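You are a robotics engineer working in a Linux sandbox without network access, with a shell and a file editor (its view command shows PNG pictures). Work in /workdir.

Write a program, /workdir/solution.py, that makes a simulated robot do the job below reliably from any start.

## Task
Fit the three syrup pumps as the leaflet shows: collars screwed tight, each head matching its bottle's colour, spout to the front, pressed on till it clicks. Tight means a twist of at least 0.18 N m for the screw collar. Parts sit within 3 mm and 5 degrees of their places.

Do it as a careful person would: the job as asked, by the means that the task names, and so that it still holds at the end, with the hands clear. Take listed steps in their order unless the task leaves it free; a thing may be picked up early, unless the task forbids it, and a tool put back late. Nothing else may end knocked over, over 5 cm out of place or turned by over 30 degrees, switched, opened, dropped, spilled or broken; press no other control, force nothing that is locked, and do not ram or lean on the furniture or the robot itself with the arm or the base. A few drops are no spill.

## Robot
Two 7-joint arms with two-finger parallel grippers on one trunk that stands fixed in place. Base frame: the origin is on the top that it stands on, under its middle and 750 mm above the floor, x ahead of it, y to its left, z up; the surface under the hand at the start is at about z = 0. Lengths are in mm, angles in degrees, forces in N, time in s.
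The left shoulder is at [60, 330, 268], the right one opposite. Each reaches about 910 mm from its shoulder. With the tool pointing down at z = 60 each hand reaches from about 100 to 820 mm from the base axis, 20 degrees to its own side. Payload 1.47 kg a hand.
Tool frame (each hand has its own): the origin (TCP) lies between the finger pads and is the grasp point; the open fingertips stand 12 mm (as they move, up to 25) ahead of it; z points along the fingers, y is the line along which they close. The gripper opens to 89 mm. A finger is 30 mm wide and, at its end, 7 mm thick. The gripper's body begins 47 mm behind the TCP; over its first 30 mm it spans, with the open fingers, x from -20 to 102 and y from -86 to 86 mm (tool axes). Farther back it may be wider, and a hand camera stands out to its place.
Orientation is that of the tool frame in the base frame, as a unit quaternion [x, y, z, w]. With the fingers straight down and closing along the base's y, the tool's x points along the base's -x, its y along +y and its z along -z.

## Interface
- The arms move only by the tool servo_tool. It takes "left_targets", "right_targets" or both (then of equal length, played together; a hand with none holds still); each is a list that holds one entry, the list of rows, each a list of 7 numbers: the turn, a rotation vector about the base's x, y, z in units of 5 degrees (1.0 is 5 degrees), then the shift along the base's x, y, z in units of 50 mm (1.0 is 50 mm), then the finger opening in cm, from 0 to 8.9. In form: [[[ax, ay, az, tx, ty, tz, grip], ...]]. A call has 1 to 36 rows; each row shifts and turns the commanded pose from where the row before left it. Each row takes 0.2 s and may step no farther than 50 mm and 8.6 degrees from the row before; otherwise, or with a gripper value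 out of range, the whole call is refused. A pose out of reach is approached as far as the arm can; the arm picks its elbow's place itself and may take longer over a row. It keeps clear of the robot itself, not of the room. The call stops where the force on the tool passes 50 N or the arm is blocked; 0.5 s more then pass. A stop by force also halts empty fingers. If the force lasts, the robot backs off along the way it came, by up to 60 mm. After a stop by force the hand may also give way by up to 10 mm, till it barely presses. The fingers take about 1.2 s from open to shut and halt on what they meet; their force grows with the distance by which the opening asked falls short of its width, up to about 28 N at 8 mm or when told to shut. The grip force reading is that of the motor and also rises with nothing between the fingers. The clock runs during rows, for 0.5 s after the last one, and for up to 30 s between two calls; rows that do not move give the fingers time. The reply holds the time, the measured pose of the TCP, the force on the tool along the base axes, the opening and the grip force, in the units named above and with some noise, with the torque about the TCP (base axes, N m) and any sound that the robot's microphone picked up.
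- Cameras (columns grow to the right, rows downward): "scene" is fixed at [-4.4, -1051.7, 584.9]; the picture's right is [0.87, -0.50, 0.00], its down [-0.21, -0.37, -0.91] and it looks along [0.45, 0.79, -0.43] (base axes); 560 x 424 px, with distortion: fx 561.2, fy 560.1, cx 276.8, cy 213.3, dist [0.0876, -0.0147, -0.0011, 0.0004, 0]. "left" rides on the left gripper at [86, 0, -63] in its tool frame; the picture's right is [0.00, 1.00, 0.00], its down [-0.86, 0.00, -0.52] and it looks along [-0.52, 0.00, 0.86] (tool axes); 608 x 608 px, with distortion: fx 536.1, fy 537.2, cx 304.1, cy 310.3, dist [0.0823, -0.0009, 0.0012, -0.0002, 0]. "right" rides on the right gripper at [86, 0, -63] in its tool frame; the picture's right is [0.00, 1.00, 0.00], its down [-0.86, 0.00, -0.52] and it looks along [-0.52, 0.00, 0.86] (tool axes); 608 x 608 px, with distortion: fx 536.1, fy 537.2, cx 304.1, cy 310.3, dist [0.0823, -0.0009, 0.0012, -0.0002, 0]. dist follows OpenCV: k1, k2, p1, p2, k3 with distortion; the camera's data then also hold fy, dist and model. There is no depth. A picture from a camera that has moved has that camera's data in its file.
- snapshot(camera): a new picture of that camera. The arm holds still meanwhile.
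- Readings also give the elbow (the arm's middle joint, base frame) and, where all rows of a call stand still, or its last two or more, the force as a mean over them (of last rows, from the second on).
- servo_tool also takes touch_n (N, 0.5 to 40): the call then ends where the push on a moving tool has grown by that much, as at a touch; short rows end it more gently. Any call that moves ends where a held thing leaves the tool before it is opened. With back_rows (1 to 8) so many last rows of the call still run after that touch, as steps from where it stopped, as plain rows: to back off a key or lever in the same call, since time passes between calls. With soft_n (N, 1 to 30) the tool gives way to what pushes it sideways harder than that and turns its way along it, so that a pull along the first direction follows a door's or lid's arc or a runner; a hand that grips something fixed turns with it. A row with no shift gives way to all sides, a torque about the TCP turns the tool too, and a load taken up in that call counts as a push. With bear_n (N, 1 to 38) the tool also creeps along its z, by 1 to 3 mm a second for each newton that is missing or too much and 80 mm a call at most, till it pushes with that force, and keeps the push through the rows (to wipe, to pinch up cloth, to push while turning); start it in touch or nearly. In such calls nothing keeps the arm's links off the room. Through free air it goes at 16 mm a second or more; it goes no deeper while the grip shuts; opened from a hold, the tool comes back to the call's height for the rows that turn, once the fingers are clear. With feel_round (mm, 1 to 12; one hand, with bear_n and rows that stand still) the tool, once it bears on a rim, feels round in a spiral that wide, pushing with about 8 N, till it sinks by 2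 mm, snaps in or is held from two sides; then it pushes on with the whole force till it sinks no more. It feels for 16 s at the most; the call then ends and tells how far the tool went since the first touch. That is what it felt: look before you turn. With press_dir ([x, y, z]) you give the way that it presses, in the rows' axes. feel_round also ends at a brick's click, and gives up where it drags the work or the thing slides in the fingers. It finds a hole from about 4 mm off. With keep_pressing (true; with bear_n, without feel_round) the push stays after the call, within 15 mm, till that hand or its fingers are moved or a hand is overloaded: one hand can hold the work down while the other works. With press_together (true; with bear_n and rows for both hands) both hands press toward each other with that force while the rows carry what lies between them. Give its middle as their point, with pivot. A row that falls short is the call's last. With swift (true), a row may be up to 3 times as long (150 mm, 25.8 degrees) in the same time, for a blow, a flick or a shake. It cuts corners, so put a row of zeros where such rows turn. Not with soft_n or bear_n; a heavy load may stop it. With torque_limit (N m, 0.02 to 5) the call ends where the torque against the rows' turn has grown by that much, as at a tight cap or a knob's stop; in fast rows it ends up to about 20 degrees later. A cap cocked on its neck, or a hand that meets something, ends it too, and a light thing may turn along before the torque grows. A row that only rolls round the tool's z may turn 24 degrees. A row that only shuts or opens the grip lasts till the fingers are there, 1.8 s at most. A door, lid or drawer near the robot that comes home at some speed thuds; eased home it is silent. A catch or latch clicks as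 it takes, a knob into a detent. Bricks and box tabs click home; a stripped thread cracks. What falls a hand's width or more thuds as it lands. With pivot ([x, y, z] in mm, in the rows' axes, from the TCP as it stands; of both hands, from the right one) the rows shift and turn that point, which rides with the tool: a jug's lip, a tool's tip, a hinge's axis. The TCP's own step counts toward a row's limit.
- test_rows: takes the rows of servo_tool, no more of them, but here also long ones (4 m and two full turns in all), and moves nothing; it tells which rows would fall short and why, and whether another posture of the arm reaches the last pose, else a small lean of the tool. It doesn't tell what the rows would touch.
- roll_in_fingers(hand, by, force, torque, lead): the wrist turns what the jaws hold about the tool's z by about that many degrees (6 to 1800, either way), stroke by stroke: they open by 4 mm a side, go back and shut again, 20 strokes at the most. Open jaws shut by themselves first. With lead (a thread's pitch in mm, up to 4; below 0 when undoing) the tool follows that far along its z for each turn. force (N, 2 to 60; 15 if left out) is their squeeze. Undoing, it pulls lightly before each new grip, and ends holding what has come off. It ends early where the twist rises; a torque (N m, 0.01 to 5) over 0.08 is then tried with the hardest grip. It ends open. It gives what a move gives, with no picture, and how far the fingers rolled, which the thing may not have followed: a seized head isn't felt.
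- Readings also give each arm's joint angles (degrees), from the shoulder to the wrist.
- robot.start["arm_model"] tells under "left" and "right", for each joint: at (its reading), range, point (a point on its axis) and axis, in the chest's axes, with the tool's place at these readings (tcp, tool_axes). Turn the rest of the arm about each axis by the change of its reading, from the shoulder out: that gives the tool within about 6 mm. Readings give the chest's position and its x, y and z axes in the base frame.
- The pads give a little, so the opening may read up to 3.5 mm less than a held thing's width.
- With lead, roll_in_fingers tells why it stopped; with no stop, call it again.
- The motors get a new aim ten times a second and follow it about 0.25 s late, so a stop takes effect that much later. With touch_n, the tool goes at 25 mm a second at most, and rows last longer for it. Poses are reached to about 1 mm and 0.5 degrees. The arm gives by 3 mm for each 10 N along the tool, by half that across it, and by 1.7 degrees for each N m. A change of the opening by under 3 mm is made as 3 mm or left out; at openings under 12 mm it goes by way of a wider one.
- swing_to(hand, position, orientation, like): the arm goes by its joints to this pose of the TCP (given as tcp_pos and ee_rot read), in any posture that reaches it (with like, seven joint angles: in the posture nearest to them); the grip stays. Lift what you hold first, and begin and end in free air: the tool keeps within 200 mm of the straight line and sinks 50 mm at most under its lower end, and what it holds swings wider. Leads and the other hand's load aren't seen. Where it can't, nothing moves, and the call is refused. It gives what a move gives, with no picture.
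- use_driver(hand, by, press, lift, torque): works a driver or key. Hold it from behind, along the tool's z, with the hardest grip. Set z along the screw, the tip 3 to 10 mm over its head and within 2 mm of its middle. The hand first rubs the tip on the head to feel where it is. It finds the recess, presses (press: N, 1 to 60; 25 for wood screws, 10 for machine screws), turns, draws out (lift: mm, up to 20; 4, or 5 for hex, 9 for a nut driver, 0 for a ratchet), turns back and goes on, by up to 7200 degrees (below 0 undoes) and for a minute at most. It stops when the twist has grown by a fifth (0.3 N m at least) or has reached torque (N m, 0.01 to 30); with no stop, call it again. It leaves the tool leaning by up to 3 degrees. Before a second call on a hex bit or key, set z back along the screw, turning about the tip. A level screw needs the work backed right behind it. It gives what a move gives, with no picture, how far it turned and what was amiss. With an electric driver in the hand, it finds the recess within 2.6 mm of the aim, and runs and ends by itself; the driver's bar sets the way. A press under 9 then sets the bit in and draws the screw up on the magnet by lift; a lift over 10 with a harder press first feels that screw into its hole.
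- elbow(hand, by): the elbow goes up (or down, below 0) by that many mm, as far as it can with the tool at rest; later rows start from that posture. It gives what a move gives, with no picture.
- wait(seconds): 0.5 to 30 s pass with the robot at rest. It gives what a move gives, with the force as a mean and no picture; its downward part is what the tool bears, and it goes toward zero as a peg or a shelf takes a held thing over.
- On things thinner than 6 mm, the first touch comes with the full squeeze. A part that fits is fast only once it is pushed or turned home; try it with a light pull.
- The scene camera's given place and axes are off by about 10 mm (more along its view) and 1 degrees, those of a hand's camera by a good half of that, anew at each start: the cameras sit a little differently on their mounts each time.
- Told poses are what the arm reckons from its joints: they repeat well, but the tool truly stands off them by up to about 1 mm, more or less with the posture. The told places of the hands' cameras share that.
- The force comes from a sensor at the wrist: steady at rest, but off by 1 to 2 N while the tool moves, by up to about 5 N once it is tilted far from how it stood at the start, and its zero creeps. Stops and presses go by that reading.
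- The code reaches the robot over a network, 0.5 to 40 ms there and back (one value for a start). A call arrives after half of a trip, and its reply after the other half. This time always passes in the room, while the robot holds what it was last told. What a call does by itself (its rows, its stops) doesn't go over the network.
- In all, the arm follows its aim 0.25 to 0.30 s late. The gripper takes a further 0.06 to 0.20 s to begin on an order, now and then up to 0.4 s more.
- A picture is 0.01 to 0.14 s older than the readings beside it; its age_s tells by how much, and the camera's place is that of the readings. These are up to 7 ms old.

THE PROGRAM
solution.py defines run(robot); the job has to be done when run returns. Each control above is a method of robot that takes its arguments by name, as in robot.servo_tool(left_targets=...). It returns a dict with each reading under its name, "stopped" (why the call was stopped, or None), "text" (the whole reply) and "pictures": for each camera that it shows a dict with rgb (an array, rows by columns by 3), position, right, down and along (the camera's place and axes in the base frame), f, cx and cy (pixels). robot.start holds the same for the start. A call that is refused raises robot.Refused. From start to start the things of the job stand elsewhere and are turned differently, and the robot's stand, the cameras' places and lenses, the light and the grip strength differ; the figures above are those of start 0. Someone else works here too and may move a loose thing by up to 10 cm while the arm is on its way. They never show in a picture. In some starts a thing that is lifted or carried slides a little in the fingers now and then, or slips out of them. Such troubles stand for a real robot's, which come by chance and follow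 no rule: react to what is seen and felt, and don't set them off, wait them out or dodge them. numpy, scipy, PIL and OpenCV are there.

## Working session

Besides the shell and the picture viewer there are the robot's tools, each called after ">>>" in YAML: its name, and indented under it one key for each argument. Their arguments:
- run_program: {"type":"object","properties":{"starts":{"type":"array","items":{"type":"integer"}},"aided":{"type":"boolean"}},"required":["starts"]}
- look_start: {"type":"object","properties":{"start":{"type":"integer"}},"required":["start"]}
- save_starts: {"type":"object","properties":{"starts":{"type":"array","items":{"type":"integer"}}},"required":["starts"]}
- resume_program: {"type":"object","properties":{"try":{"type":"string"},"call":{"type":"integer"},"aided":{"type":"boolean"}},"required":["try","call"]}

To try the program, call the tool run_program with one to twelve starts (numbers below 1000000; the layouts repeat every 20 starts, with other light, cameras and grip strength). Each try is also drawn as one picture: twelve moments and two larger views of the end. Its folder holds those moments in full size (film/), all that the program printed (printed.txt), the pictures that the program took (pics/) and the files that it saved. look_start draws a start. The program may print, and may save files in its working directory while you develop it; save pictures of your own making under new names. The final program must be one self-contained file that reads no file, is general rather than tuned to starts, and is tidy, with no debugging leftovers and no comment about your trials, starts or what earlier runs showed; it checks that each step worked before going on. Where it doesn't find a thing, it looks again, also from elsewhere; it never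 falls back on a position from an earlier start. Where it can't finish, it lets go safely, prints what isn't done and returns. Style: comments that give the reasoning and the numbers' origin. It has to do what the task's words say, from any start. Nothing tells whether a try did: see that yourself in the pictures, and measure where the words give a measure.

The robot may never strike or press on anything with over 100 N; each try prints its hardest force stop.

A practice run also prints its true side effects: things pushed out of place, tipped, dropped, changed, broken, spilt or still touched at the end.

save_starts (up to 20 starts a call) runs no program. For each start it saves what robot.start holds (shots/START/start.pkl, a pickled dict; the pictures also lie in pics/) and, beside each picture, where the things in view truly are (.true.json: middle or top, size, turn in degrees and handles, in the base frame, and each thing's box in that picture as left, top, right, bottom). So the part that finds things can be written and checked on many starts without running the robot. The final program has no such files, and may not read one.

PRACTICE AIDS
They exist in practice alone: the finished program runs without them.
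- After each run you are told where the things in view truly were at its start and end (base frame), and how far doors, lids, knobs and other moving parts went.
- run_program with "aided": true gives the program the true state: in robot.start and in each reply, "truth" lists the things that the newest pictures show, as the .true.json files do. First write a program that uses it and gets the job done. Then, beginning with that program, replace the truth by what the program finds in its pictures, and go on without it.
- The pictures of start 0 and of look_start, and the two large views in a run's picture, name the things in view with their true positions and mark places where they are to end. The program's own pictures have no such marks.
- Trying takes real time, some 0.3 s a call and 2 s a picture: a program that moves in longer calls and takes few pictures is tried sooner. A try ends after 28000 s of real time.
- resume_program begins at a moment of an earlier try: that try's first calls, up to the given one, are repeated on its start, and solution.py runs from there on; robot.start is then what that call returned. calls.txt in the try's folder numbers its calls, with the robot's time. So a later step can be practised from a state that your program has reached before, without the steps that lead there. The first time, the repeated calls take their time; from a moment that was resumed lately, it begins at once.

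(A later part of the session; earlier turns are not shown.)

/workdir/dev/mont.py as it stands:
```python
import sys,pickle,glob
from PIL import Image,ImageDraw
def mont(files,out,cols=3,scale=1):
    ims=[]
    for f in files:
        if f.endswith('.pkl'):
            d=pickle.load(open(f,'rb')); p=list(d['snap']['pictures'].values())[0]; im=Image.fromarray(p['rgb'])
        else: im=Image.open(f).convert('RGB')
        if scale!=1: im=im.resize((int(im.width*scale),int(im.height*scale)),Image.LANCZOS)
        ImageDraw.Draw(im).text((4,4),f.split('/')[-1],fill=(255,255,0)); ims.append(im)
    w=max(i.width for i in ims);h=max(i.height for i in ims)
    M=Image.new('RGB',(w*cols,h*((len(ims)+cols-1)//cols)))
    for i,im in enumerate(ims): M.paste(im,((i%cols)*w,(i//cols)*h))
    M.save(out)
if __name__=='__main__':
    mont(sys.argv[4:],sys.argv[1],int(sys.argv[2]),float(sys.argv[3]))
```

```bash
cd /workdir/runs/013_start1; grep -n "brought\|PICKED\|lower\|bottle:\|inspect \|heard" printed.txt | cut -c1-200 | tail -24; grep -A45 "PICKED head" printed.txt | cut -c1-150 | tail -40
```

```text
108:[ 399.9|  561] PICKED collar 1 at [253.8  -15.03  27.58] [ 0.16 -0.24  0.  ] w 38.8 28.1 tool z [ 0.01  0.   -1.  ] [  55.5   -6.1    3.   148.2    0.1   37.8 -121.7]
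115:[ 417.6|  585] brought [ 420.39 -102.66  151.07] [  0.46   0.25 -32.38] off [ 1.1  -0.79 59.83] [ 0.02  0.11 -0.15]
116:[ 420.6|  590]   call 244 servo_tool heard None stopped stopped in row 3 (right hand): the force on the tool changed by as much as was asked; the commanded pose now lies on the row's line, as far 
117:[ 420.6|  590] lower: left 7.22 F [-0.3 -0.1 -0.4]
120:[ 432.2|  599] inspect collar 1 [ 0.07 -0.53  7.39] [-0.32  0.22  0.  ]
121:[ 486.0|  680]   call 261 roll_in_fingers heard None stopped None [420.7, -102.9, 160.1] [-0.1, 0.1, -0.1] w 58.0 720.0 5
122:[ 524.8|  739]   call 262 roll_in_fingers heard None stopped the twist at the wrist rose to the torque asked for [420.5, -102.7, 156.8] [0.0, -0.2, -0.2] w 58.0 384.0 5
125:[ 528.6|  743] inspect collar 1 [-0.27  0.22 -1.84] [0.04 0.48 0.  ]
132:[ 555.4|  764] PICKED collar 2 at [ 233.69 -174.17   27.19] [ 0.33 -0.37  0.  ] w 38.8 28.2 tool z [-0.2   0.   -0.98] [  39.2  -27.3   -4.   164.7    6.6   52.2 -149. ]
139:[ 573.5|  784] brought [424.54  -6.95 151.27] [-0.22  0.02 -2.87] off [ 0.1  -0.31 58.97] [ 0.04 -0.14 -0.19]
140:[ 576.4|  788]   call 301 servo_tool heard None stopped stopped in row 3 (right hand): the force on the tool changed by as much as was asked; the commanded pose now lies on the row's line, as far 
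141:[ 576.4|  788] lower: left 9.77 F [ 0.3 -0.1  0.4]
144:[ 587.5|  796] inspect collar 2 [-0.44 -0.59  6.86] [-0.49 -0.12  0.  ]
145:[ 636.3|  854]   call 315 roll_in_fingers heard None stopped None [425.2, -7.7, 161.0] [0.0, -0.1, 0.0] w 57.6 720.0 5
146:[ 674.4|  910]   call 316 roll_in_fingers heard None stopped the twist at the wrist rose to the torque asked for [424.5, -8.4, 158.7] [0.0, -0.1, 0.0] w 57.2 351.0 5
149:[ 678.1|  913] inspect collar 2 [-0.71 -0.46 -1.36] [-0.08  0.36  0.  ]
156:[ 705.1|  931] PICKED head 0 at [ 322.46 -321.82   33.18] [  -0.12   -0.38 -161.  ] w 27.6 27.7 tool z [-0. -0. -1.] [  2.6 -30.5  -0.9 167.6  -0.9  43.1 141.7]
163:[ 721.3|  950] brought [ 416.04 -198.53  198.53] [ 0.91  0.12 -2.72] off [ 0.17  0.13 15.95] [-0.1   0.09  0.15]
164:[ 722.5|  952]   call 351 servo_tool heard None stopped stopped in row 1 (right hand): the force on the tool changed by as much as was asked; the commanded pose now lies on the row's line, as far 
165:[ 722.5|  952] lower: left 9.05 F [-0.4 -0.2  0.3]
205:[ 776.8| 1056] inspect head 0 [ 0.16 -0.12  3.75] [-0.1   0.34 -0.12]
206:red bottle: the head did not click
220:red bottle: no head is seen where the hand can take it
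234:red bottle: no head is seen where the hand can take it
[ 715.5|  942]     locate[track_rack] moved [-0.07 -0.27  0.12] [ 0.   -0.19 -0.16] support 0.78
[ 721.3|  950] brought [ 416.04 -198.53  198.53] [ 0.91  0.12 -2.72] off [ 0.17  0.13 15.95] [-0.1   0.09  0.15]
[ 722.5|  952]   call 351 servo_tool heard None stopped stopped in row 1 (right hand): the force on the tool changed by as much as was asked; the comm
[ 722.5|  952] lower: left 9.05 F [-0.4 -0.2  0.3]
[ 723.9|  955]       step [ 417.6 -198.1  216.2] F [-1.16 -0.47  2.52] M [ 0.01  0.02 -0.01] 
[ 725.3|  957]       step [ 417.4 -198.1  216.2] F [ 1.47 -0.13  3.21] M [-0.01 -0.06 -0.01] 
[ 726.6|  960]       step [ 417.6 -198.1  215.9] F [-2.12 -0.88  5.74] M [-0.02  0.08 -0.01] 
[ 728.0|  962]       step [ 417.4 -198.1  215.8] F [-0.27 -0.72  6.96] M [-0.02  0.02  0.  ] 
[ 729.4|  965]       step [ 417.4 -198.1  215.7] F [-0.56 -0.94  8.37] M [-0.04  0.01  0.  ] 
[ 730.8|  967]       step [ 417.5 -198.1  215. ] F [-2.63 -0.08  9.98] M [-0.01  0.08  0.  ] 
[ 732.1|  970]       step [ 417.5 -198.   214.7] F [-2.41 -1.34 12.08] M [-0.06  0.09  0.01] 
[ 733.5|  973]       step [ 417.2 -198.2  213.1] F [0.29 0.31 9.35] M [ 0.04 -0.02 -0.01] 
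[ 734.9|  975]       step [ 417.3 -198.1  212.9] F [-2.07 -1.54 12.51] M [-0.03  0.09  0.  ] 
[ 736.2|  978]       step [ 417.2 -198.1  212.7] F [-1.74 -0.52 13.63] M [0.   0.05 0.  ] 
[ 737.6|  980]       step [ 417.3 -198.2  212.6] F [-2.64 -0.77 15.52] M [-0.01  0.08  0.  ] 
[ 739.0|  983]       step [ 417.3 -198.2  212.3] F [-2.18 -2.12 16.94] M [-0.05  0.03  0.  ] 
[ 740.3|  986]       step [ 417.2 -198.2  212.3] F [-1.77 -1.11 18.24] M [-0.01  0.05  0.  ] 
[ 741.7|  988]       step [ 417.1 -198.2  211.8] F [-2.44 -1.33 19.74] M [-0.03  0.06  0.  ] 
[ 743.1|  991]       step [ 417.2 -198.2  211.6] F [-3.42 -1.67 21.67] M [-0.03  0.11  0.  ] 
[ 744.4|  994]       step [ 417.2 -198.3  211.5] F [-2.84 -0.54 22.85] M [0.01 0.09 0.  ] 
[ 745.8|  996]       step [ 417.1 -198.2  211.3] F [-1.83 -1.72 23.92] M [-0.03  0.05 -0.01] 
[ 747.1|  999]       step [ 417.3 -198.1  211.3] F [-2.7  -2.1  26.04] M [-0.03  0.06 -0.01] 
[ 748.5| 1002]       step [ 417.2 -198.1  211. ] F [-1.79 -0.81 26.95] M [0.01 0.06 0.  ] 
[ 749.9| 1005]       step [ 417.3 -198.1  210.8] F [-2.33 -0.97 28.49] M [0.01 0.07 0.  ] 
[ 751.3| 1008]       step [ 417.3 -198.   210.2] F [-1.16  0.5  28.76] M [0.03 0.02 0.  ] 
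[ 752.6| 1010]       step [ 417.3 -197.9  208.8] F [-0.03 -0.67 28.89] M [ 0.03 -0.03  0.  ] 
[ 754.0| 1013]       step [ 417.2 -198.1  208. ] F [-0.1  -0.88 28.91] M [0.02 0.   0.  ] 
[ 755.4| 1016]       step [ 417.3 -197.7  206.5] F [-0.08 -0.66 28.83] M [-0.03 -0.02  0.  ] 
[ 756.7| 1019]       step [ 417.4 -198.   205.7] F [-0.26 -0.74 28.94] M [-0.03  0.02  0.  ] 
[ 758.1| 1022]       step [ 417.3 -198.   204.3] F [-0.18 -0.83 28.96] M [ 0.   -0.03  0.01] 
[ 759.5| 1024]       step [ 417.1 -198.   204.2] F [ 7.51  1.99 14.57] M [ 0.04 -0.18  0.  ] 
[ 760.8| 1027]       step [ 417.  -198.1  204.2] F [6.84 2.49 9.96] M [ 0.05 -0.18  0.01] 
[ 762.2| 1030]       step [ 416.8 -198.2  204.2] F [6.33 2.98 5.7 ] M [ 0.06 -0.19 -0.01] 
[ 763.6| 1033]       step [ 416.6 -198.   204.3] F [5.73 1.79 4.4 ] M [ 0.06 -0.2   0.01] 
[ 764.9| 1036]       step [ 416.6 -198.   204.3] F [4.92 3.29 2.87] M [ 0.08 -0.18  0.  ] 
[ 766.3| 1039]       step [ 416.6 -198.   204.3] F [4.15 1.91 1.69] M [ 0.06 -0.14  0.  ] 
[ 767.7| 1042]       step [ 416.6 -198.   204.3] F [2.37 0.22 2.67] M [ 0.02 -0.09  0.  ] 
[ 769.0| 1045]       step [ 416.6 -198.   204.3] F [3.27 0.49 0.8 ] M [ 0.01 -0.13 -0.01] 
[ 770.4| 1049]       step [ 416.6 -198.   204.3] F [1.58 1.8  1.56] M [ 0.05 -0.09  0.  ] 
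[ 771.8| 1052]       step [ 416.6 -198.   204.3] F [1.52 1.87 1.74] M [ 0.04 -0.08  0.01] 
```

```bash
cd /workdir/runs/013_start9; grep -v "      step" printed.txt | cut -c1-220 | head -120
```

```text
[  10.6|    9]   pic 1 (call 9)
[  14.4|   13]   pic 2 (call 14)
[  18.2|   17]   pic 3 (call 19)
[  23.4|   22]   pic 4 (call 24)
[  37.6|   48]   pic 5 (call 31)
[  44.2|   54]   pic 6 (call 38)
[  50.8|   60]   pic 7 (call 45)
[  50.8|   89] calibrate 0.19 [ -0.49   1.49 -15.25] [-0.4   0.74 -0.2 ] 12
[  50.8|  114] calibrate 0.2 [ -0.33   0.66 -14.92] [-0.48  0.75 -0.17] 12
[  50.8|  129] rack [430.54 -32.09 141.57] [  -1.21    0.32 -167.69]
[  50.8|  129]      pump None [400.19 123.39 130.04] [0. 0. 0.] 1.61 2
[  50.8|  129]      pump None [330.18 125.38 130.06] [0. 0. 0.] 1.6 2
[  50.8|  129]      pump None [260.4  127.55 130.86] [0. 0. 0.] 0.82 1
[  50.8|  129]      collar None [ 226.15 -181.45   27.66] [0. 0. 0.] 3.65 4
[  50.8|  129]      collar None [ 228.38 -101.47   27.2 ] [0. 0. 0.] 3.55 4
[  50.8|  129]      collar None [230.76 -21.68  27.27] [0. 0. 0.] 2.77 3
[  50.8|  129]      head 1 [ 223.16 -326.64   33.93] [  0.     0.   142.48] 2.35 3
[  50.8|  129]      head 0 [ 314.76 -329.11   33.9 ] [  -0.     -0.   -161.78] 2.28 3
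[  50.8|  129]      head 2 [ 407.29 -331.54   34.61] [  -0.     -0.   -122.59] 1.67 2
[  90.2|  156]   pic 8 (call 55)
[  90.2|  157]     locate[pick] moved [0.14 0.1  0.14] [ 0.1  -0.05  0.  ] support 0.76
[  94.1|  160]   pic 9 (call 58)
[  94.1|  161]     locate[pick] moved [ 0.11 -0.11 -0.42] [-0.02  0.15  0.  ] support 0.79
[ 100.6|  169]   pic 10 (call 64)
[ 100.6|  170]     locate[check_hold] moved [-0.24 -0.22  0.35] [ 0.04 -0.32  0.  ] support 0.73
[ 100.6|  170] PICKED pump 0 at [400.44 123.38 129.76] [0.08 0.1  0.  ] w 15.9 27.9 tool z [-0.  0. -1.] [  49.5   19.     4.2   93.9   -1.5   67.1 -126.2]
[ 106.3|  177]   pic 11 (call 71)
[ 106.3|  177]     locate[check_hold] moved [ 0.06  0.07 -0.06] [ 0.04 -0.02  0.  ] support 0.81
[ 106.3|  177]     locate[track_rack] moved [-0.18  0.22 -0.11] [-0.   -0.09  0.05] support 0.91
[ 109.2|  181]   pic 12 (call 74)
[ 109.2|  181]     locate[check_hold] moved [ 0.05 -0.01 -0.05] [-0.01  0.01  0.  ] support 0.74
[ 109.2|  181]     locate[track_rack] moved [0.2  0.07 0.09] [-0.    0.03 -0.01] support 0.9
[ 116.8|  190] brought [523.45 -12.05 140.07] [ 0.18  0.94 -2.65] off [ -0.92  -0.04 122.04] [-0.02 -0.03  0.12]
[ 122.6|  197]   call 81 servo_tool heard None stopped stopped in row 5 (right hand): the force on the tool changed by as much as was asked; the commanded pose now lies on the row's line, as far along as the tool got [52
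[ 122.6|  197] lower: left 0.04 F [-0.3  0.3  0.9]
[ 127.8|  202]   pic 13 (call 85)
[ 127.8|  203]     locate[inspect] moved [-0.01 -0.31 -3.02] [-0.02  0.08 -0.  ] support 0.79
[ 127.8|  203] inspect pump 0 [-0.01 -0.31 -0.02] [-0.02  0.08 -0.  ]
[ 138.7|  212]   pic 14 (call 95)
[ 138.7|  212]     locate[pick] moved [-0.24 -0.14  0.08] [ 0.12 -0.07  0.  ] support 0.8
[ 142.5|  215]   pic 15 (call 98)
[ 142.5|  216]     locate[pick] moved [ 0.15  0.1  -0.09] [-0.08  0.04 -0.  ] support 0.8
[ 149.0|  224]   pic 16 (call 104)
[ 149.0|  225]     locate[check_hold] moved [ 0.18 -0.7  -0.08] [ 0.21 -0.14  0.  ] support 0.78
[ 149.0|  225] PICKED pump 1 at [330.09 125.34 130.05] [ 0.05 -0.03 -0.  ] w 15.9 28.0 tool z [ 0.  0. -1.] [  56.2   11.6    3.5  104.    -0.8   64.4 -120. ]
[ 156.4|  233]   pic 17 (call 111)
[ 156.4|  234]     locate[check_hold] moved [ 0.12  0.01 -0.13] [0.03 0.05 0.  ] support 0.76
[ 156.4|  234]     locate[track_rack] moved [-0.08 -0.26  0.03] [0.   0.13 0.1 ] support 0.72
[ 159.5|  238]   pic 18 (call 114)
[ 159.5|  239]     locate[check_hold] moved [-0.03  0.01  0.02] [-0.    0.03  0.  ] support 0.71
[ 159.5|  240]     locate[track_rack] moved [ 0.15  0.1  -0.03] [ 0.    0.03 -0.07] support 0.71
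[ 163.8|  244] brought [430.53 -32.28 141.47] [ 0.16  0.72 -2.61] off [  0.03   0.09 122.1 ] [-0.11 -0.14 -0.14]
[ 166.9|  248]   call 118 servo_tool heard None stopped stopped in row 3 (right hand): the held thing left the tool; the commanded pose is now the measured one [431.5, -32.3, 226.3] [-0.4, 0.4, 0.2] w 0.0  
[ 166.9|  248] lower: left 54.7 F [-0.4  0.4  0.2]
yellow bottle: the dip tube met the neck
[ 172.8|  253]   pic 19 (call 123)
[ 176.8|  258]   pic 20 (call 128)
[ 180.6|  262]   pic 21 (call 133)
[ 184.2|  265]   pic 22 (call 138)
[ 196.1|  282]   pic 23 (call 143)
[ 201.4|  287]   pic 24 (call 148)
[ 205.8|  292]   pic 25 (call 153)
[ 211.3|  296]   pic 26 (call 158)
[ 216.8|  302]   pic 27 (call 163)
[ 222.5|  307]   pic 28 (call 168)
[ 222.5|  326] rack [430.42 -32.   142.92] [  -0.23    0.14 -167.68]
[ 222.5|  326]      pump None [260.15 127.69 130.78] [0. 0. 0.] 1.58 2
[ 222.5|  326]      pump None [ 306.1  -258.48  131.77] [0. 0. 0.] 0.73 1
[ 222.5|  326]      collar None [ 228.25 -101.66   27.41] [0. 0. 0.] 4.69 5
[ 222.5|  326]      collar None [ 226.09 -181.52   27.61] [0. 0. 0.] 2.8 3
[ 222.5|  326]      collar None [230.64 -21.45  27.77] [0. 0. 0.] 2.8 3
[ 222.5|  326]      head 2 [ 407.05 -331.89   33.94] [  -0.     -0.   -122.43] 4.04 5
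[ 222.5|  326]      head 0 [ 314.8  -329.     33.89] [  -0.     -0.   -161.36] 2.38 3
[ 222.5|  326]      head 1 [ 223.14 -326.43   34.01] [  0.     0.   143.16] 1.53 2
[ 251.7|  348]   pic 29 (call 178)
[ 251.7|  348]     locate[pick] moved [-0.28 -0.45 -0.63] [ 0.13 -0.1   0.  ] support 0.82
[ 255.6|  351]   pic 30 (call 181)
[ 255.6|  352]     locate[pick] moved [0.07 0.08 0.21] [-0.08  0.06 -0.  ] support 0.78
[ 262.1|  360]   pic 31 (call 187)
[ 262.1|  361]     locate[check_hold] moved [ 0.48 -0.64 -0.26] [ 0.11 -0.   -0.  ] support 0.78
[ 262.1|  361] PICKED pump 1 at [259.94 127.32 130.37] [ 0.05 -0.05 -0.  ] w 15.9 28.2 tool z [ 0. -0. -1.] [  63.8    6.     2.8  111.1   -0.4   62.9 -113.3]
[ 269.6|  369]   pic 32 (call 194)
[ 269.6|  369]     locate[check_hold] moved [ 0.08  0.02 -0.04] [0.05 0.03 0.  ] support 0.78
[ 269.6|  370]     locate[track_rack] moved [ 0.05  0.   -0.11] [ 0.   -0.15  0.07] support 0.53
yellow bottle: the rack is not where it was
[ 276.1|  377]   pic 33 (call 199)
[ 280.8|  383]   pic 34 (call 204)
[ 285.2|  388]   pic 35 (call 209)
[ 290.4|  394]   pic 36 (call 214)
[ 302.0|  413]   pic 37 (call 219)
[ 305.8|  418]   pic 38 (call 224)
[ 310.2|  424]   pic 39 (call 229)
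[ 314.1|  429]   pic 40 (call 234)
[ 318.2|  435]   pic 41 (call 239)
[ 323.8|  443]   pic 42 (call 244)
[ 323.8|  461] rack [430.31 -31.95 142.98] [  -0.33    0.15 -167.7 ]
[ 323.8|  461]      pump None [266.46 -90.82 131.38] [0. 0. 0.] 0.67 1
[ 323.8|  461]      pump None [237.89 -25.66 128.26] [0. 0. 0.] 0.56 1
[ 323.8|  461]      collar None [ 226.03 -181.6    27.66] [0. 0. 0.] 2.85 3
[ 323.8|  461]      collar None [ 227.22 -100.2    24.91] [0. 0. 0.] 0.92 1
[ 323.8|  461]      head 0 [ 314.93 -329.     34.05] [  -0.    -0.  -162.6] 2.4 3
[ 323.8|  461]      head 2 [ 407.02 -331.76   33.93] [  -0.     -0.   -122.61] 2.28 3
[ 323.8|  461]      head 1 [ 223.17 -326.39   34.11] [  0.     0.   143.68] 1.59 2
[ 349.0|  489]   pic 43 (call 251)
[ 349.0|  489]     locate[check_hold] moved [ 1.84 -0.06 -2.69] [-0.31 -6.36  0.  ] support 0.82
[ 349.0|  490]     locate[track_rack] moved [-0.24  0.43 -0.09] [ 0.01 -0.15  0.07] support 0.57
[ 351.7|  493]   call 253 servo_tool heard None stopped stopped in row 2 (right hand): the force on the tool changed by as much as was asked; the commanded pose now lies on the row's line, as far along as the tool got [4
yellow bottle: the right hand was held up at [434. -33. 334.]: stopped in row 2 (right hand): the force on the tool changed by as much as was asked; the commanded pose now lies on the row's line, as far along as the tool
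Not done: the right hand was held up at [434. -33. 334.]: stopped in row 2 (right hand): the force on the tool changed by as much as was asked; the commanded pose now lies on the row's line, as far along as the tool got
[ 352.9|  495] END
```

```bash
cd /workdir/runs; for s in 12 16; do echo == $s; grep "bottle:\|heard\|inspect \|lower\|brought\|calibrate\|PICKED" 013_start$s/printed.txt | grep -v "changed by as much" | cut -c1-190; done
```

```text
== 12
[  47.8|   77] calibrate 0.29 [-1.39 -1.52  3.85] [-0.14  0.78 -0.04] 12
[  47.8|  105] calibrate 0.36 [-1.46 -1.62  3.96] [-0.15  0.78 -0.03] 12
[  97.5|  166] PICKED pump 0 at [335.52 129.55 129.64] [-0.1  -0.07  0.  ] w 16.1 28.0 tool z [-0. -0. -1.] [  55.6   12.8    3.8  102.5   -0.9   64.7 -120.4]
[ 110.1|  182] brought [525.28 -62.31 139.99] [0.14 0.8  6.82] off [  0.02   0.21 122.3 ] [ 0.    0.13 -0.05]
[ 116.0|  190] lower: left -1.31 F [ 0.2 -0.1  0.8]
[ 120.9|  195] inspect pump 0 [ 0.14  0.22 -1.09] [0.11 0.14 0.  ]
[ 141.9|  217] PICKED pump 1 at [405.39 129.32 129.52] [-0.09  0.07 -0.  ] w 16.1 27.8 tool z [-0.  0. -1.] [  49.2   20.8    4.6   91.4   -1.7   68.  -125.8]
[ 158.4|  238] brought [437.87 -24.74 141.4 ] [0.12 0.7  6.63] off [ -0.59  -0.02 121.68] [-0.1  -0.08  0.14]
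[ 163.9|  244] lower: left -0.93 F [-0.2  0.5  1.6]
[ 170.6|  253] inspect pump 1 [ 0.25  0.14 -0.89] [ 0.1  -0.08 -0.  ]
[ 190.2|  274] PICKED pump 2 at [265.21 129.53 129.76] [-0.08  0.02  0.  ] w 16.1 27.6 tool z [-0. -0. -1.] [  62.1    6.7    4.   110.3   -0.5   63.  -113.8]
[ 203.3|  292] brought [351.03  12.8  142.1 ] [0.13 0.81 6.55] off [ -0.28  -0.05 122.04] [-0.04  0.21  0.21]
[ 209.1|  298] lower: left -0.47 F [ 0.1 -0.1  1.1]
[ 214.2|  304] inspect pump 2 [ 0.17  0.36 -0.09] [-0.01  0.11 -0.  ]
[ 239.7|  329] PICKED collar 0 at [ 240.23 -100.62   27.05] [-0.22 -0.07 -0.  ] w 37.5 28.1 tool z [-0. -0. -1.] [ 51.1 -21.8   0.8 162.9   0.5  38.9 -83.6]
[ 257.4|  357] brought [524.68 -62.77 147.24] [ 0.34  0.65 51.61] off [-0.09 -0.46 58.96] [ 0.04 -0.38 -0.03]
[ 260.5|  364] lower: left 6.78 F [3.9 1.6 0.6]
[ 275.7|  385] inspect collar 0 [-0.34 -0.72  7.82] [ 0.1  -0.04  0.  ]
[ 324.3|  469]   call 207 roll_in_fingers heard None stopped None [525.6, -61.9, 157.8] [0.1, 0.3, 0.6] w 57.7 720.0 5
[ 362.0|  540]   call 208 roll_in_fingers heard None stopped the twist at the wrist rose to the torque asked for [524.9, -62.2, 154.2] [0.2, 0.4, 0.6] w 57.7 361.0 5
[ 365.8|  543] inspect collar 0 [-0.15  0.09 -2.57] [ 0.6  -0.05 -0.  ]
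[ 391.8|  567] PICKED collar 1 at [239.49 -20.56  27.71] [-0.03  0.45 -0.  ] w 38.8 26.9 tool z [ 0.2  -0.   -0.98] [  59.   -11.6    5.6  154.8  -17.1   33.  -101.5]
[ 406.0|  587] brought [437.85 -24.67 147.4 ] [ 0.2   0.38 21.48] off [ 0.   -0.07 59.15] [ 0.32 -0.01 -0.11]
[ 409.0|  592] lower: left 8.41 F [3.6 3.2 0.4]
[ 425.6|  616] inspect collar 1 [-0.56 -0.2   8.37] [-0.16  0.34  0.  ]
[ 478.7|  699]   call 265 roll_in_fingers heard None stopped None [437.9, -24.8, 158.1] [0.3, 0.5, 0.5] w 57.4 720.0 5
[ 517.2|  762]   call 266 roll_in_fingers heard None stopped the twist at the wrist rose to the torque asked for [438.0, -24.7, 155.7] [0.4, 0.1, 0.5] w 57.4 352.0 5
[ 521.0|  766] inspect collar 1 [ 0.01  0.45 -0.14] [ 0.3  -0.07  0.  ]
[ 547.7|  787] PICKED collar 2 at [ 255.07 -217.66   26.5 ] [-0.19 -0.8  -0.  ] w 38.4 26.7 tool z [-0.19  0.05 -0.98] [  24.5  -29.9   -1.1  166.7    7.8   52.4 -146.7]
[ 563.0|  803] brought [351.32  12.81 149.03] [-0.05  1.05 21.39] off [ 0.19 -0.16 59.44] [-0.1  -0.33 -0.03]
[ 565.9|  806] lower: left 7.93 F [ 1.3 -0.9  1.4]
[ 577.2|  814] inspect collar 2 [-0.11 -0.1   7.81] [-0.29  0.17 -0.  ]
[ 629.4|  877]   call 319 roll_in_fingers heard None stopped None [350.6, 12.9, 159.4] [0.6, 0.2, 0.8] w 57.7 720.0 5
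[ 668.4|  932]   call 320 roll_in_fingers heard None stopped the twist at the wrist rose to the torque asked for [350.9, 13.4, 156.6] [0.5, 0.0, 0.6] w 57.4 352.0 5
[ 672.1|  935] inspect collar 2 [0.42 0.21 0.21] [-0.12 -0.41 -0.  ]
[ 699.1|  952] PICKED head 0 at [ 332.9  -325.29   33.66] [  -0.26   -0.4  -159.27] w 27.6 28.2 tool z [-0.   -0.01 -1.  ] [ -0.4 -27.7   1.9 165.5   0.6  42.3 138.2]
[ 717.6|  973] brought [525.38 -62.53 195.78] [ 0.52  0.17 67.01] off [-0.02 -0.17 16.27] [ 0.15 -0.17 -0.21]
[ 718.9|  975] lower: left 6.67 F [ 1.  -0.1 -2.2]
[ 745.9| 1026]   call 377 servo_tool heard snap stopped None [529.0, -62.1, 202.2] [1.7, -0.8, 18.2] w 27.6  
[ 761.6| 1055] inspect head 0 [ 0.04  0.04 -0.12] [-0.22  0.33 -0.24]
[ 786.3| 1075] PICKED head 1 at [ 247.32 -305.24   33.73] [ -0.87   0.46 149.71] w 27.9 27.7 tool z [-0.17  0.1  -0.98] [  0.4 -40.8   0.2 171.3   6.8  59.5  27.1]
[ 801.0| 1099] brought [437.93 -24.49 196.37] [-0.1   0.25 66.39] off [ 0.02  0.04 15.98] [0.01 0.05 0.21]
[ 802.2| 1101] lower: left 10.68 F [-0.4  0.   1.7]
[ 836.0| 1178]   call 445 servo_tool heard snap stopped None [436.1, -29.3, 206.2] [3.4, 3.0, 23.5] w 27.9  
[ 854.3| 1213] inspect head 1 [-0.    0.03  0.13] [0.13 0.69 0.09]
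[ 878.0| 1232] PICKED head 2 at [ 425.02 -325.39   33.33] [  -0.61    0.22 -120.79] w 27.6 27.3 tool z [-0.01  0.   -1.  ] [ -0.7  -7.4   1.4 148.1   0.4  39.9 143.4]
[ 898.5| 1263] brought [351.16  11.96 197.24] [ 0.4   0.76 66.74] off [-0.27  0.28 16.31] [-0.2  -0.22  0.1 ]
[ 899.7| 1266] lower: left 9.6 F [0.4 0.1 0.9]
[ 926.6| 1327]   call 515 servo_tool heard snap stopped None [351.4, 12.1, 205.9] [0.3, 2.1, 20.8] w 27.6  
[ 945.1| 1362] inspect head 2 [ 0.04 -0.2   0.35] [-0.02 -0.21  0.42]
== 16
[  44.9|   74] calibrate 0.26 [-2.93 -1.74 -4.7 ] [ 0.43 -0.22  0.17] 12
[  44.9|  101] calibrate 0.26 [-2.91 -1.75 -4.69] [ 0.43 -0.22  0.16] 12
[  96.6|  166] PICKED pump 0 at [404.52  72.63 130.13] [-0.01 -0.2   0.  ] w 15.9 27.6 tool z [ 0. -0. -1.] [  45.8   11.8    4.   103.7   -1.    64.7 -129.8]
[ 113.3|  187] brought [328.68 -95.8  142.99] [ 0.08 -0.11  3.88] off [  0.77  -0.24 122.59] [ 0.17 -0.17  0.02]
[ 119.2|  194] lower: left -0.5 F [0.2 0.5 0.5]
[ 124.1|  199] inspect pump 0 [ 0.64 -0.43 -0.38] [0.09 0.14 0.  ]
[ 145.3|  221] PICKED pump 1 at [334.58  75.75 130.42] [-0.04 -0.11 -0.  ] w 15.9 27.9 tool z [ 0. -0. -1.] [  49.4    4.3    6.7  113.3   -0.5   62.5 -123.6]
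[ 160.4|  241] brought [ 359.52 -185.82  142.9 ] [-0.05 -0.14  3.94] off [  0.11  -0.17 121.7 ] [-0.15 -0.12  0.19]
[ 165.9|  247] lower: left -0.6 F [-0.3  0.1  2.3]
[ 172.5|  256] inspect pump 1 [-0.04 -0.18  0.2 ] [0.14 0.02 0.  ]
[ 192.7|  277] PICKED pump 2 at [264.46  78.99 130.36] [-0.04 -0.04 -0.  ] w 15.9 28.1 tool z [ 0. -0. -1.] [  61.7   -1.8    1.8  120.3   -0.1   61.5 -116.5]
[ 211.4|  300] brought [ 390.12 -275.87  143.28] [  0.03  -0.08 -10.88] off [ -1.1   -0.64 121.99] [-0.3  -0.1  -0.14]
[ 217.1|  307] lower: left 0.59 F [-0.4  0.   0.7]
[ 222.1|  312] inspect pump 2 [ 0.2  -0.22 -0.04] [ 0.11  0.02 -0.  ]
[ 247.7|  338] PICKED collar 0 at [ 225.38 -229.42   26.7 ] [ 0.2  -0.48  0.  ] w 38.9 27.1 tool z [-0.2   0.   -0.98] [  28.2  -37.5   -3.1  170.9    3.7   56.8 -156.4]
[ 261.3|  359] brought [328.5  -97.16 149.72] [  0.17  -0.06 -25.91] off [ 0.12 -0.13 58.92] [-0.13  0.04 -0.23]
[ 264.2|  364] lower: left 7.82 F [-0.8 -0.2  1.2]
[ 275.7|  374] inspect collar 0 [-1.05  0.41  7.99] [ 0.43  0.12 -0.  ]
[ 327.9|  469]   call 207 roll_in_fingers heard None stopped None [327.8, -95.9, 161.4] [-0.3, 0.1, 0.2] w 57.2 720.0 5
[ 365.6|  550]   call 208 roll_in_fingers heard None stopped the twist at the wrist rose to the torque asked for [326.8, -95.8, 157.9] [-0.4, -0.1, 0.3] w 57.2 352.0 5
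[ 369.4|  553] inspect collar 0 [-0.87  0.25  0.73] [ 0.4   0.06 -0.  ]
[ 397.7|  579] PICKED collar 1 at [ 217.91 -129.66   27.24] [ 0.05 -0.43 -0.  ] w 38.3 27.1 tool z [ 0.01 -0.   -1.  ] [  52.8  -31.6   -0.8  169.7   -1.4   41.8 -156.8]
[ 415.3|  602] brought [ 358.94 -186.09  150.26] [  0.15  -0.36 -41.09] off [-0.5  -0.35 60.  ] [0.06 0.2  0.27]
[ 418.3|  607] lower: left 10.1 F [-0.8  0.1  0.8]
[ 429.3|  616] inspect collar 1 [-0.16  0.66  7.85] [ 0.29 -0.08  0.  ]
[ 478.7|  693]   call 261 roll_in_fingers heard None stopped None [358.5, -185.8, 159.6] [-0.4, 0.0, 0.3] w 57.5 720.0 5
[ 518.6|  760]   call 262 roll_in_fingers heard None stopped the twist at the wrist rose to the torque asked for [358.9, -185.8, 156.6] [-0.3, 0.5, 0.3] w 57.2 376.0 5
[ 522.4|  763] inspect collar 1 [-0.02 -0.33 -1.27] [-0.31  0.05  0.  ]
[ 548.7|  785] PICKED collar 2 at [232.82 -69.49  27.46] [-0.03 -0.05 -0.  ] w 38.9 26.7 tool z [ 0.41 -0.   -0.91] [ 56.9 -23.9  11.8 166.8 -34.3  32.2 -83.1]
[ 570.1|  809] brought [ 389.74 -276.14  149.89] [-0.03 -0.38 34.18] off [-0.21  0.15 58.75] [0.1  0.04 0.13]
[ 572.9|  812] lower: left 10.17 F [-0.7  1.4 -0.5]
[ 591.0|  825] inspect collar 2 [0.11 0.53 8.11] [ 0.48 -0.4  -0.  ]
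[ 643.0|  888]   call 319 roll_in_fingers heard None stopped None [389.4, -275.7, 160.6] [-0.5, 0.0, 0.5] w 58.1 720.0 5
[ 681.1|  943]   call 320 roll_in_fingers heard None stopped the twist at the wrist rose to the torque asked for [389.5, -275.5, 157.7] [-0.6, 0.0, 0.5] w 58.1 352.0 5
[ 684.9|  946] inspect collar 2 [-0.44  0.06 -0.76] [-0.15  0.29 -0.  ]
[ 709.8|  963] PICKED head 0 at [ 310.29 -379.01   34.33] [   1.22   -0.24 -162.16] w 27.5 28.1 tool z [ 0.02  0.   -1.  ] [ -9.6 -34.   -2.1 169.8  -1.3  43.1  -6.3]
[ 724.6|  980] brought [327.95 -97.45 199.56] [   0.57    1.18 -161.11] off [-0.11  0.17 15.8 ] [ 0.1  -0.25 -0.04]
[ 725.8|  983] lower: left 8.79 F [-0.5  0.3  0.1]
[ 753.2| 1038]   call 376 servo_tool heard snap stopped None [328.3, -97.5, 207.1] [-0.2, 0.4, 22.2] w 27.5  
[ 771.8| 1075] inspect head 0 [ 0.01 -0.06 -0.38] [-0.18 -0.52 -7.28]
[ 796.4| 1095] PICKED head 1 at [ 218.52 -374.42   34.24] [ -0.78   0.44 142.77] w 28.1 27.7 tool z [-0.2   0.34 -0.92] [-29.8 -34.1  -1.8 167.3  10.6  67.7  22.3]
[ 815.4| 1129] brought [ 358.56 -186.4   198.43] [   0.02    0.62 -160.94] off [-0.57 -0.69 15.73] [-0.02  0.11 -0.05]
[ 816.6| 1132] lower: left 7.52 F [ 0.9  0.7 -3.7]
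[ 834.4| 1176]   call 437 servo_tool heard snap stopped None [368.6, -186.4, 211.7] [-0.8, -0.9, 14.3] w 27.5  
[ 851.7| 1210] inspect head 1 [ 0.12  0.22 -0.07] [ 0.03  0.76 -1.84]
[ 876.3| 1231] PICKED head 2 at [ 402.45 -383.12   34.21] [  -0.44   -0.48 -121.61] w 28.1 28.4 tool z [ 0.03  0.2  -0.98] [-12.6 -10.8  -2.3 151.1  16.5  42.   72. ]
[ 894.5| 1262] brought [ 390.64 -275.89  198.15] [  -0.33    0.56 -160.92] off [ 0.36  0.99 16.08] [ 0.08 -0.3  -0.14]
[ 895.7| 1264] lower: left 9.48 F [-0.4 -0.3 -1. ]
[ 918.9| 1316]   call 501 servo_tool heard snap stopped None [386.3, -279.6, 210.0] [0.5, 0.7, 15.8] w 28.1  
[ 934.8| 1346] inspect head 2 [-0.04  0.07  0.23] [-0.07 -0.18 -0.75]
```

```bash
cd /workdir/runs/013_start16; grep -B8 -A52 "PICKED head 0" printed.txt | cut -c1-150
```

```text
[ 684.9|  946]     locate[inspect] moved [-0.44  0.06 -3.76] [-0.15  0.29 -0.  ] support 0.85
[ 684.9|  946] inspect collar 2 [-0.44  0.06 -0.76] [-0.15  0.29 -0.  ]
[ 699.6|  954]   pic 47 (call 333)
[ 699.6|  954]     locate[pick] moved [ 0.37 -0.67  0.75] [0.18 0.5  1.3 ] support 0.83
[ 703.4|  956]   pic 48 (call 336)
[ 703.4|  957]     locate[pick] moved [-0.13  0.16  0.59] [0.11 0.31 0.1 ] support 0.82
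[ 709.8|  962]   pic 49 (call 342)
[ 709.8|  963]     locate[check_hold] moved [ 0.56  0.3  -0.55] [-0.01 -0.19  0.13] support 0.74
[ 709.8|  963] PICKED head 0 at [ 310.29 -379.01   34.33] [   1.22   -0.24 -162.16] w 27.5 28.1 tool z [ 0.02  0.   -1.  ] [ -9.6 -34.   -2.1 169.8  -
[ 716.3|  968]   pic 50 (call 349)
[ 716.3|  968]     locate[check_hold] moved [-0.15 -0.07  0.44] [0.   0.48 0.31] support 0.67
[ 716.3|  969]     locate[track_rack] moved [0.28 0.53 0.1 ] [-0.    0.27 -0.13] support 0.68
[ 719.8|  972]   pic 51 (call 352)
[ 719.8|  973]     locate[check_hold] moved [-0.04  0.02  0.04] [-0.02  0.02  0.  ] support 0.68
[ 719.8|  974]     locate[track_rack] moved [ 0.08 -0.34 -0.12] [ 0.01  0.18 -0.16] support 0.66
[ 724.6|  980] brought [327.95 -97.45 199.56] [   0.57    1.18 -161.11] off [-0.11  0.17 15.8 ] [ 0.1  -0.25 -0.04]
[ 725.8|  983]   call 356 servo_tool heard None stopped stopped in row 1 (right hand): the force on the tool changed by as much as was asked; the comm
[ 725.8|  983] lower: left 8.79 F [-0.5  0.3  0.1]
[ 727.2|  985]       step [329.1 -97.3 217.1] F [1.99 1.14 1.07] M [-0.01 -0.19 -0.01] 
[ 728.6|  988]       step [329.2 -97.2 216.7] F [-1.54 -0.89  4.18] M [-0.09 -0.08  0.  ] 
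[ 730.0|  991]       step [329.2 -97.3 216.5] F [-2.02 -1.36  5.75] M [-0.1  -0.07  0.  ] 
[ 731.3|  993]       step [329.2 -97.4 216. ] F [-1.83  0.02  6.72] M [-0.06 -0.07  0.  ] 
[ 732.7|  996]       step [329.  -97.4 215.5] F [-0.59 -0.9   8.42] M [-0.08 -0.14  0.  ] 
[ 734.0|  998]       step [329.3 -97.4 214.9] F [-2.55 -0.65 10.  ] M [-0.07 -0.04  0.  ] 
[ 735.4| 1001]       step [329.2 -97.3 213.4] F [-0.51 -0.88  8.29] M [-0.08 -0.12  0.  ] 
[ 736.8| 1004]       step [329.2 -97.3 213.2] F [-1.24 -1.8  10.68] M [-0.14 -0.09  0.  ] 
[ 738.1| 1006]       step [329.2 -97.2 212.9] F [-2.01 -2.47 12.58] M [-0.12 -0.05  0.01] 
[ 739.5| 1009]       step [328.8 -97.5 212.6] F [-2.04 -1.34 13.86] M [-0.1  -0.07  0.  ] 
[ 740.9| 1012]       step [328.9 -97.4 212.4] F [-2.65 -1.74 15.47] M [-0.11 -0.06  0.  ] 
[ 742.2| 1014]       step [328.9 -97.4 212.1] F [-3.43 -2.4  17.44] M [-0.14 -0.01  0.  ] 
[ 743.6| 1017]       step [329.  -97.5 212.2] F [-3.42 -1.15 18.66] M [-0.12 -0.02  0.  ] 
[ 745.0| 1020]       step [328.9 -97.5 211.9] F [-2.02 -2.09 19.58] M [-0.11 -0.07 -0.01] 
[ 746.3| 1022]       step [328.9 -97.5 211.7] F [-2.54 -2.83 21.5 ] M [-0.12 -0.04 -0.01] 
[ 747.7| 1025]       step [329.  -97.6 211.6] F [-2.39 -1.47 22.81] M [-0.11 -0.09  0.  ] 
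[ 749.1| 1028]       step [329.  -97.6 211.2] F [-2.9  -1.78 24.06] M [-0.08 -0.1   0.  ] 
[ 750.5| 1031]       step [329.1 -97.5 211.2] F [-3.95 -2.64 26.66] M [-0.14 -0.03  0.01] 
[ 751.8| 1034]       step [328.9 -97.6 210.9] F [-3.7  -1.19 27.67] M [-0.04 -0.03  0.01] 
[ 753.2| 1038]   call 376 servo_tool heard snap stopped None [328.3, -97.5, 207.1] [-0.2, 0.4, 22.2] w 27.5  
[ 753.2| 1038]       step [328.3 -97.5 207.1] F [-0.06  0.46 22.06] M [-0.06 -0.19 -0.01] snap
[ 754.5| 1041]       step [328.2 -97.6 207.1] F [ 2.76  4.65 12.26] M [ 0.03 -0.28 -0.01] 
[ 755.9| 1044]       step [328.2 -97.6 207.1] F [4.21 4.48 7.07] M [ 0.09 -0.29  0.02] 
[ 757.3| 1048]       step [328.  -97.6 207.1] F [5.5  5.69 3.3 ] M [ 0.12 -0.33  0.  ] 
[ 758.7| 1051]       step [328.2 -97.6 207.1] F [3.42 4.96 2.48] M [ 0.12 -0.27 -0.01] 
[ 760.0| 1055]       step [328.2 -97.5 207.1] F [2.28 2.57 3.51] M [ 0.05 -0.24  0.  ] 
[ 761.4| 1058]       step [328.2 -97.5 207.1] F [3.07 3.23 1.61] M [ 0.06 -0.26 -0.02] 
[ 762.8| 1061]       step [328.2 -97.4 207.1] F [1.98 0.86 2.64] M [ 0.  -0.2  0. ] 
[ 764.1| 1064]       step [328.3 -97.4 207.1] F [0.51 2.43 1.51] M [ 0.05 -0.19 -0.01] 
[ 765.5| 1067]       step [328.3 -97.4 207.1] F [0.51 2.46 1.66] M [-0.01 -0.16 -0.01] 
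[ 766.9| 1071]       step [328.3 -97.4 207.1] F [-0.73  0.21  2.91] M [-0.01 -0.19  0.  ] 
[ 766.9| 1071] press: True [328.3 -97.4 207.1] F [-0.73  0.21  2.91]
[ 771.8| 1075]   pic 52 (call 390)
[ 771.8| 1075]     locate[inspect] moved [ 0.01 -0.06 -3.38] [-0.18 -0.52 -7.28] support 0.67
[ 771.8| 1075] inspect head 0 [ 0.01 -0.06 -0.38] [-0.18 -0.52 -7.28]
[ 786.2| 1085]   pic 53 (call 400)
[ 786.2| 1085]     locate[pick] moved [ 0.6  -0.02  0.54] [0.11 0.51 1.33] support 0.85
[ 790.0| 1087]   pic 54 (call 403)
[ 790.0| 1088]     locate[pick] moved [-0.16  0.1   0.22] [ 0.01  0.16 -0.03] support 0.81
[ 796.4| 1095]   pic 55 (call 409)
[ 796.4| 1095]     locate[check_hold] moved [0.3  0.3  0.09] [-0.01 -0.19  1.36] support 0.8
[ 796.4| 1095] PICKED head 1 at [ 218.52 -374.42   34.24] [ -0.78   0.44 142.77] w 28.1 27.7 tool z [-0.2   0.34 -0.92] [-29.8 -34.1  -1.8 167.3  10.6
[ 803.1| 1102]   pic 56 (call 414)
```

View /workdir/runs/013_start16/film.png

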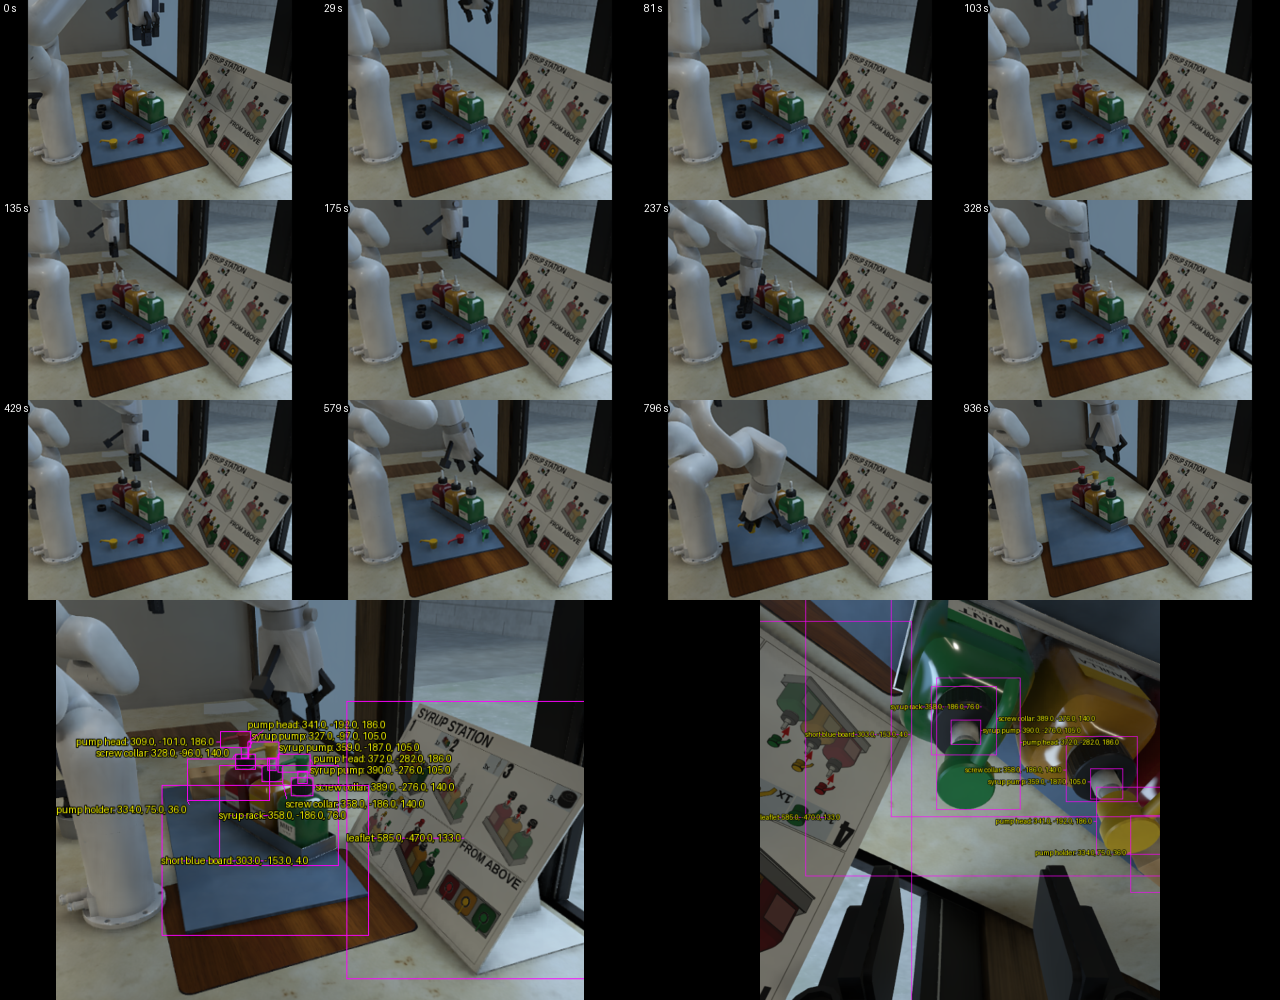

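```bash
cd /workdir/dev; cat tv.py; cat vis.py | head -70; python3 - <<'E'
import pickle, numpy as np
s=pickle.load(open('/workdir/shots/0/start.pkl','rb'))
m=s['arm_model']['right']
for k,v in m.items(): print(k, np.round(np.array(v),1).tolist() if not isinstance(v,str) else v)
L=pickle.load(open('/workdir/runs/013_start9/replay.pkl','rb'))
for n,k,r in L[9:11]: print(n, {a:(b if a not in('pictures',) else list(b)) for a,b in r.items()})
print(L[118][2]['text'])
E
```

```text
import sys,pickle,json,glob,os,time,types
sys.path.insert(0,'/workdir/dev')
exec(''.join(open(f).read() for f in sorted(glob.glob('/workdir/dev/src/[a-y]_*.py'))))
from vis import draw,save
np.set_printoptions(precision=2,suppress=True,linewidth=200)
def fake(start=0):
    return types.SimpleNamespace(start=pickle.load(open(f'/workdir/shots/{start}/start.pkl','rb')))
def snap(f,hand):
    d=pickle.load(open(f,'rb')); hand.reply=d['last']; return View(list(d['snap']['pictures'].values())[0],hand)
def over(v,shape,T,cover=(),gain=1.3):
    P,n=v.edges(shape,T,cover); uv=v.project(carry(T,P)); g,c=v.nearest_edges(uv,n,1.5); ok=(c>.2)&(abs(g)<1.1)
    return draw(v,[(uv[ok],(0,255,0)),(uv[~ok],(255,0,255))],gain=gain)
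import pickle, json, glob
import numpy as np, cv2
from scipy.spatial.transform import Rotation as Rot
from scipy.optimize import least_squares
from scipy.ndimage import map_coordinates

def unit(v): return v / np.linalg.norm(v, axis=-1, keepdims=True)

class View:
    def __init__(s, pic, mount):
        s.rgb = pic['rgb']; s.mount = mount
        s.img = cv2.GaussianBlur(s.rgb.astype(np.float32), (0, 0), 0.7)
        s.C0 = np.array(pic['position'], float)
        s.R0 = Rot.from_matrix(np.array([pic['right'], pic['down'], pic['along']]).T).as_matrix()
        s.f = np.array([pic['f'], pic['fy']]); s.c = np.array([pic['cx'], pic['cy']]); s.d = np.array(pic['dist'], float)
    def pose(s, m=None):
        m = s.mount if m is None else m
        return s.C0 + s.R0 @ m[:3], s.R0 @ Rot.from_rotvec(np.radians(m[3:6])).as_matrix()
    def project(s, X, m=None):
        C, R = s.pose(m)
        Y = (X - C) @ R
        z = np.maximum(Y[..., 2], 1.0)
        x, y = Y[..., 0] / z, Y[..., 1] / z
        k1, k2, p1, p2, k3 = s.d
        r2 = np.minimum(x * x + y * y, 4); k = 1 + r2 * (k1 + r2 * (k2 + r2 * k3))
        return np.stack([x * k + 2 * p1 * x * y + p2 * (r2 + 2 * x * x), y * k + p1 * (r2 + 2 * y * y) + 2 * p2 * x * y], -1) * s.f + s.c
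    def ray(s, uv):
        K = np.array([[s.f[0], 0, s.c[0]], [0, s.f[1], s.c[1]], [0, 0, 1]])
        x = cv2.undistortPoints(np.array(uv, float).reshape(-1, 1, 2), K, s.d).reshape(-1, 2)
        return unit(np.c_[x, np.ones(len(x))]) @ s.pose()[1].T
    def hit(s, uv, z):
        C = s.pose()[0]; d = s.ray(uv)
        return C + d * ((z - C[2]) / d[:, 2])[:, None]
    def sample(s, uv):
        sh = uv.shape[:-1]
        return np.stack([map_coordinates(s.img[..., c], [uv[..., 1].ravel(), uv[..., 0].ravel()], order=1, mode='nearest') for c in range(3)], -1).reshape(*sh, 3)

def load_snap(f, mount):
    d = pickle.load(open(f, 'rb')); return View(list(d['snap']['pictures'].values())[0], mount)
def load_png(f, mount):
    from PIL import Image
    p = json.load(open(f[:-4] + '.json')); p['rgb'] = np.array(Image.open(f).convert('RGB')); return View(p, mount)
def draw(v, curves, box=None, zoom=4, gain=1.0):
    if box is None:
        a = np.vstack([c for c, _ in curves]); lo = a.min(0) - 10; hi = a.max(0) + 10; c = (lo + hi) / 2; h = (hi - lo).max() / 2
        zoom = 600 / (2 * h); box = (c[0] - h, c[1] - h, c[0] + h, c[1] + h)
    M = np.array([[zoom, 0, -box[0] * zoom], [0, zoom, -box[1] * zoom]])
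    im = cv2.warpAffine(np.clip(v.rgb * gain, 0, 255).astype(np.uint8), M, (int(round((box[2] - box[0]) * zoom)), int(round((box[3] - box[1]) * zoom))), flags=cv2.INTER_CUBIC)
    for c, col in curves:
        for p in (c - box[:2]) * zoom: cv2.circle(im, (int(p[0] * 16), int(p[1] * 16)), 16, col, -1, cv2.LINE_AA, 4)
    return im
def save(ims, f, cols=3):
    h = max(i.shape[0] for i in ims); w = max(i.shape[1] for i in ims)
    M = np.zeros((h * ((len(ims) + cols - 1) // cols), w * cols, 3), np.uint8)
    for k, i in enumerate(ims): M[k // cols * h:k // cols * h + i.shape[0], k % cols * w:k % cols * w + i.shape[1]] = i
    cv2.imwrite(f, M[..., ::-1])
def ring(c, r, n=72):
    a = np.arange(n) * 2 * np.pi / n
    return np.array(c) + r * np.c_[np.cos(a), np.sin(a), 0 * a]
at [-53.8, -34.0, 27.5, 112.2, 15.1, 98.4, 151.9]
range [[-175.0, 175.0], [-116.0, 118.0], [-175.0, 175.0], [-3.0, 181.0], [-175.0, 175.0], [-95.0, 178.0], [-175.0, 175.0]]
point [[60.0, -330.0, 0.0], [60.0, -330.0, 0.0], [-36.9, -197.8, 242.9], [5.5, -214.6, 269.0], [304.1, -351.3, 393.1], [304.1, -351.3, 393.1], [371.2, -387.2, 296.2]]
axis [[0.0, 0.0, 1.0], [0.8, 0.6, 0.0], [-0.3, 0.5, 0.8], [0.5, 0.8, -0.3], [0.9, -0.5, 0.1], [0.5, 0.9, -0.0], [0.0, -0.0, -1.0]]Traceback (most recent call last):
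    return bound(*args, **kwds)
numpy._core._exceptions._UFuncOutputCastingError: Cannot cast ufunc 'multiply' output from dtype('float64') to dtype('bool') with casting rule 'same_kind'

During handling of the above exception, another exception occurred:

Traceback (most recent call last):
  File "<stdin>", line 4, in <module>
numpy._core._exceptions._UFuncOutputCastingError: Cannot cast ufunc 'multiply' output from dtype('float64') to dtype('bool') with casting rule 'same_kind'
```

```bash
cd /workdir/runs/013_start9; ls pics | head -8; python3 ../../dev/mont.py /workdir/dev/m.png 4 0.66 $(ls pics/*right.png | sed -n '2,8p;18,19p;33,35p')
```

```text
000_left.json
000_left.png
000_right.json
000_right.png
000_scene.json
000_scene.png
010_right.json
010_right.png
```

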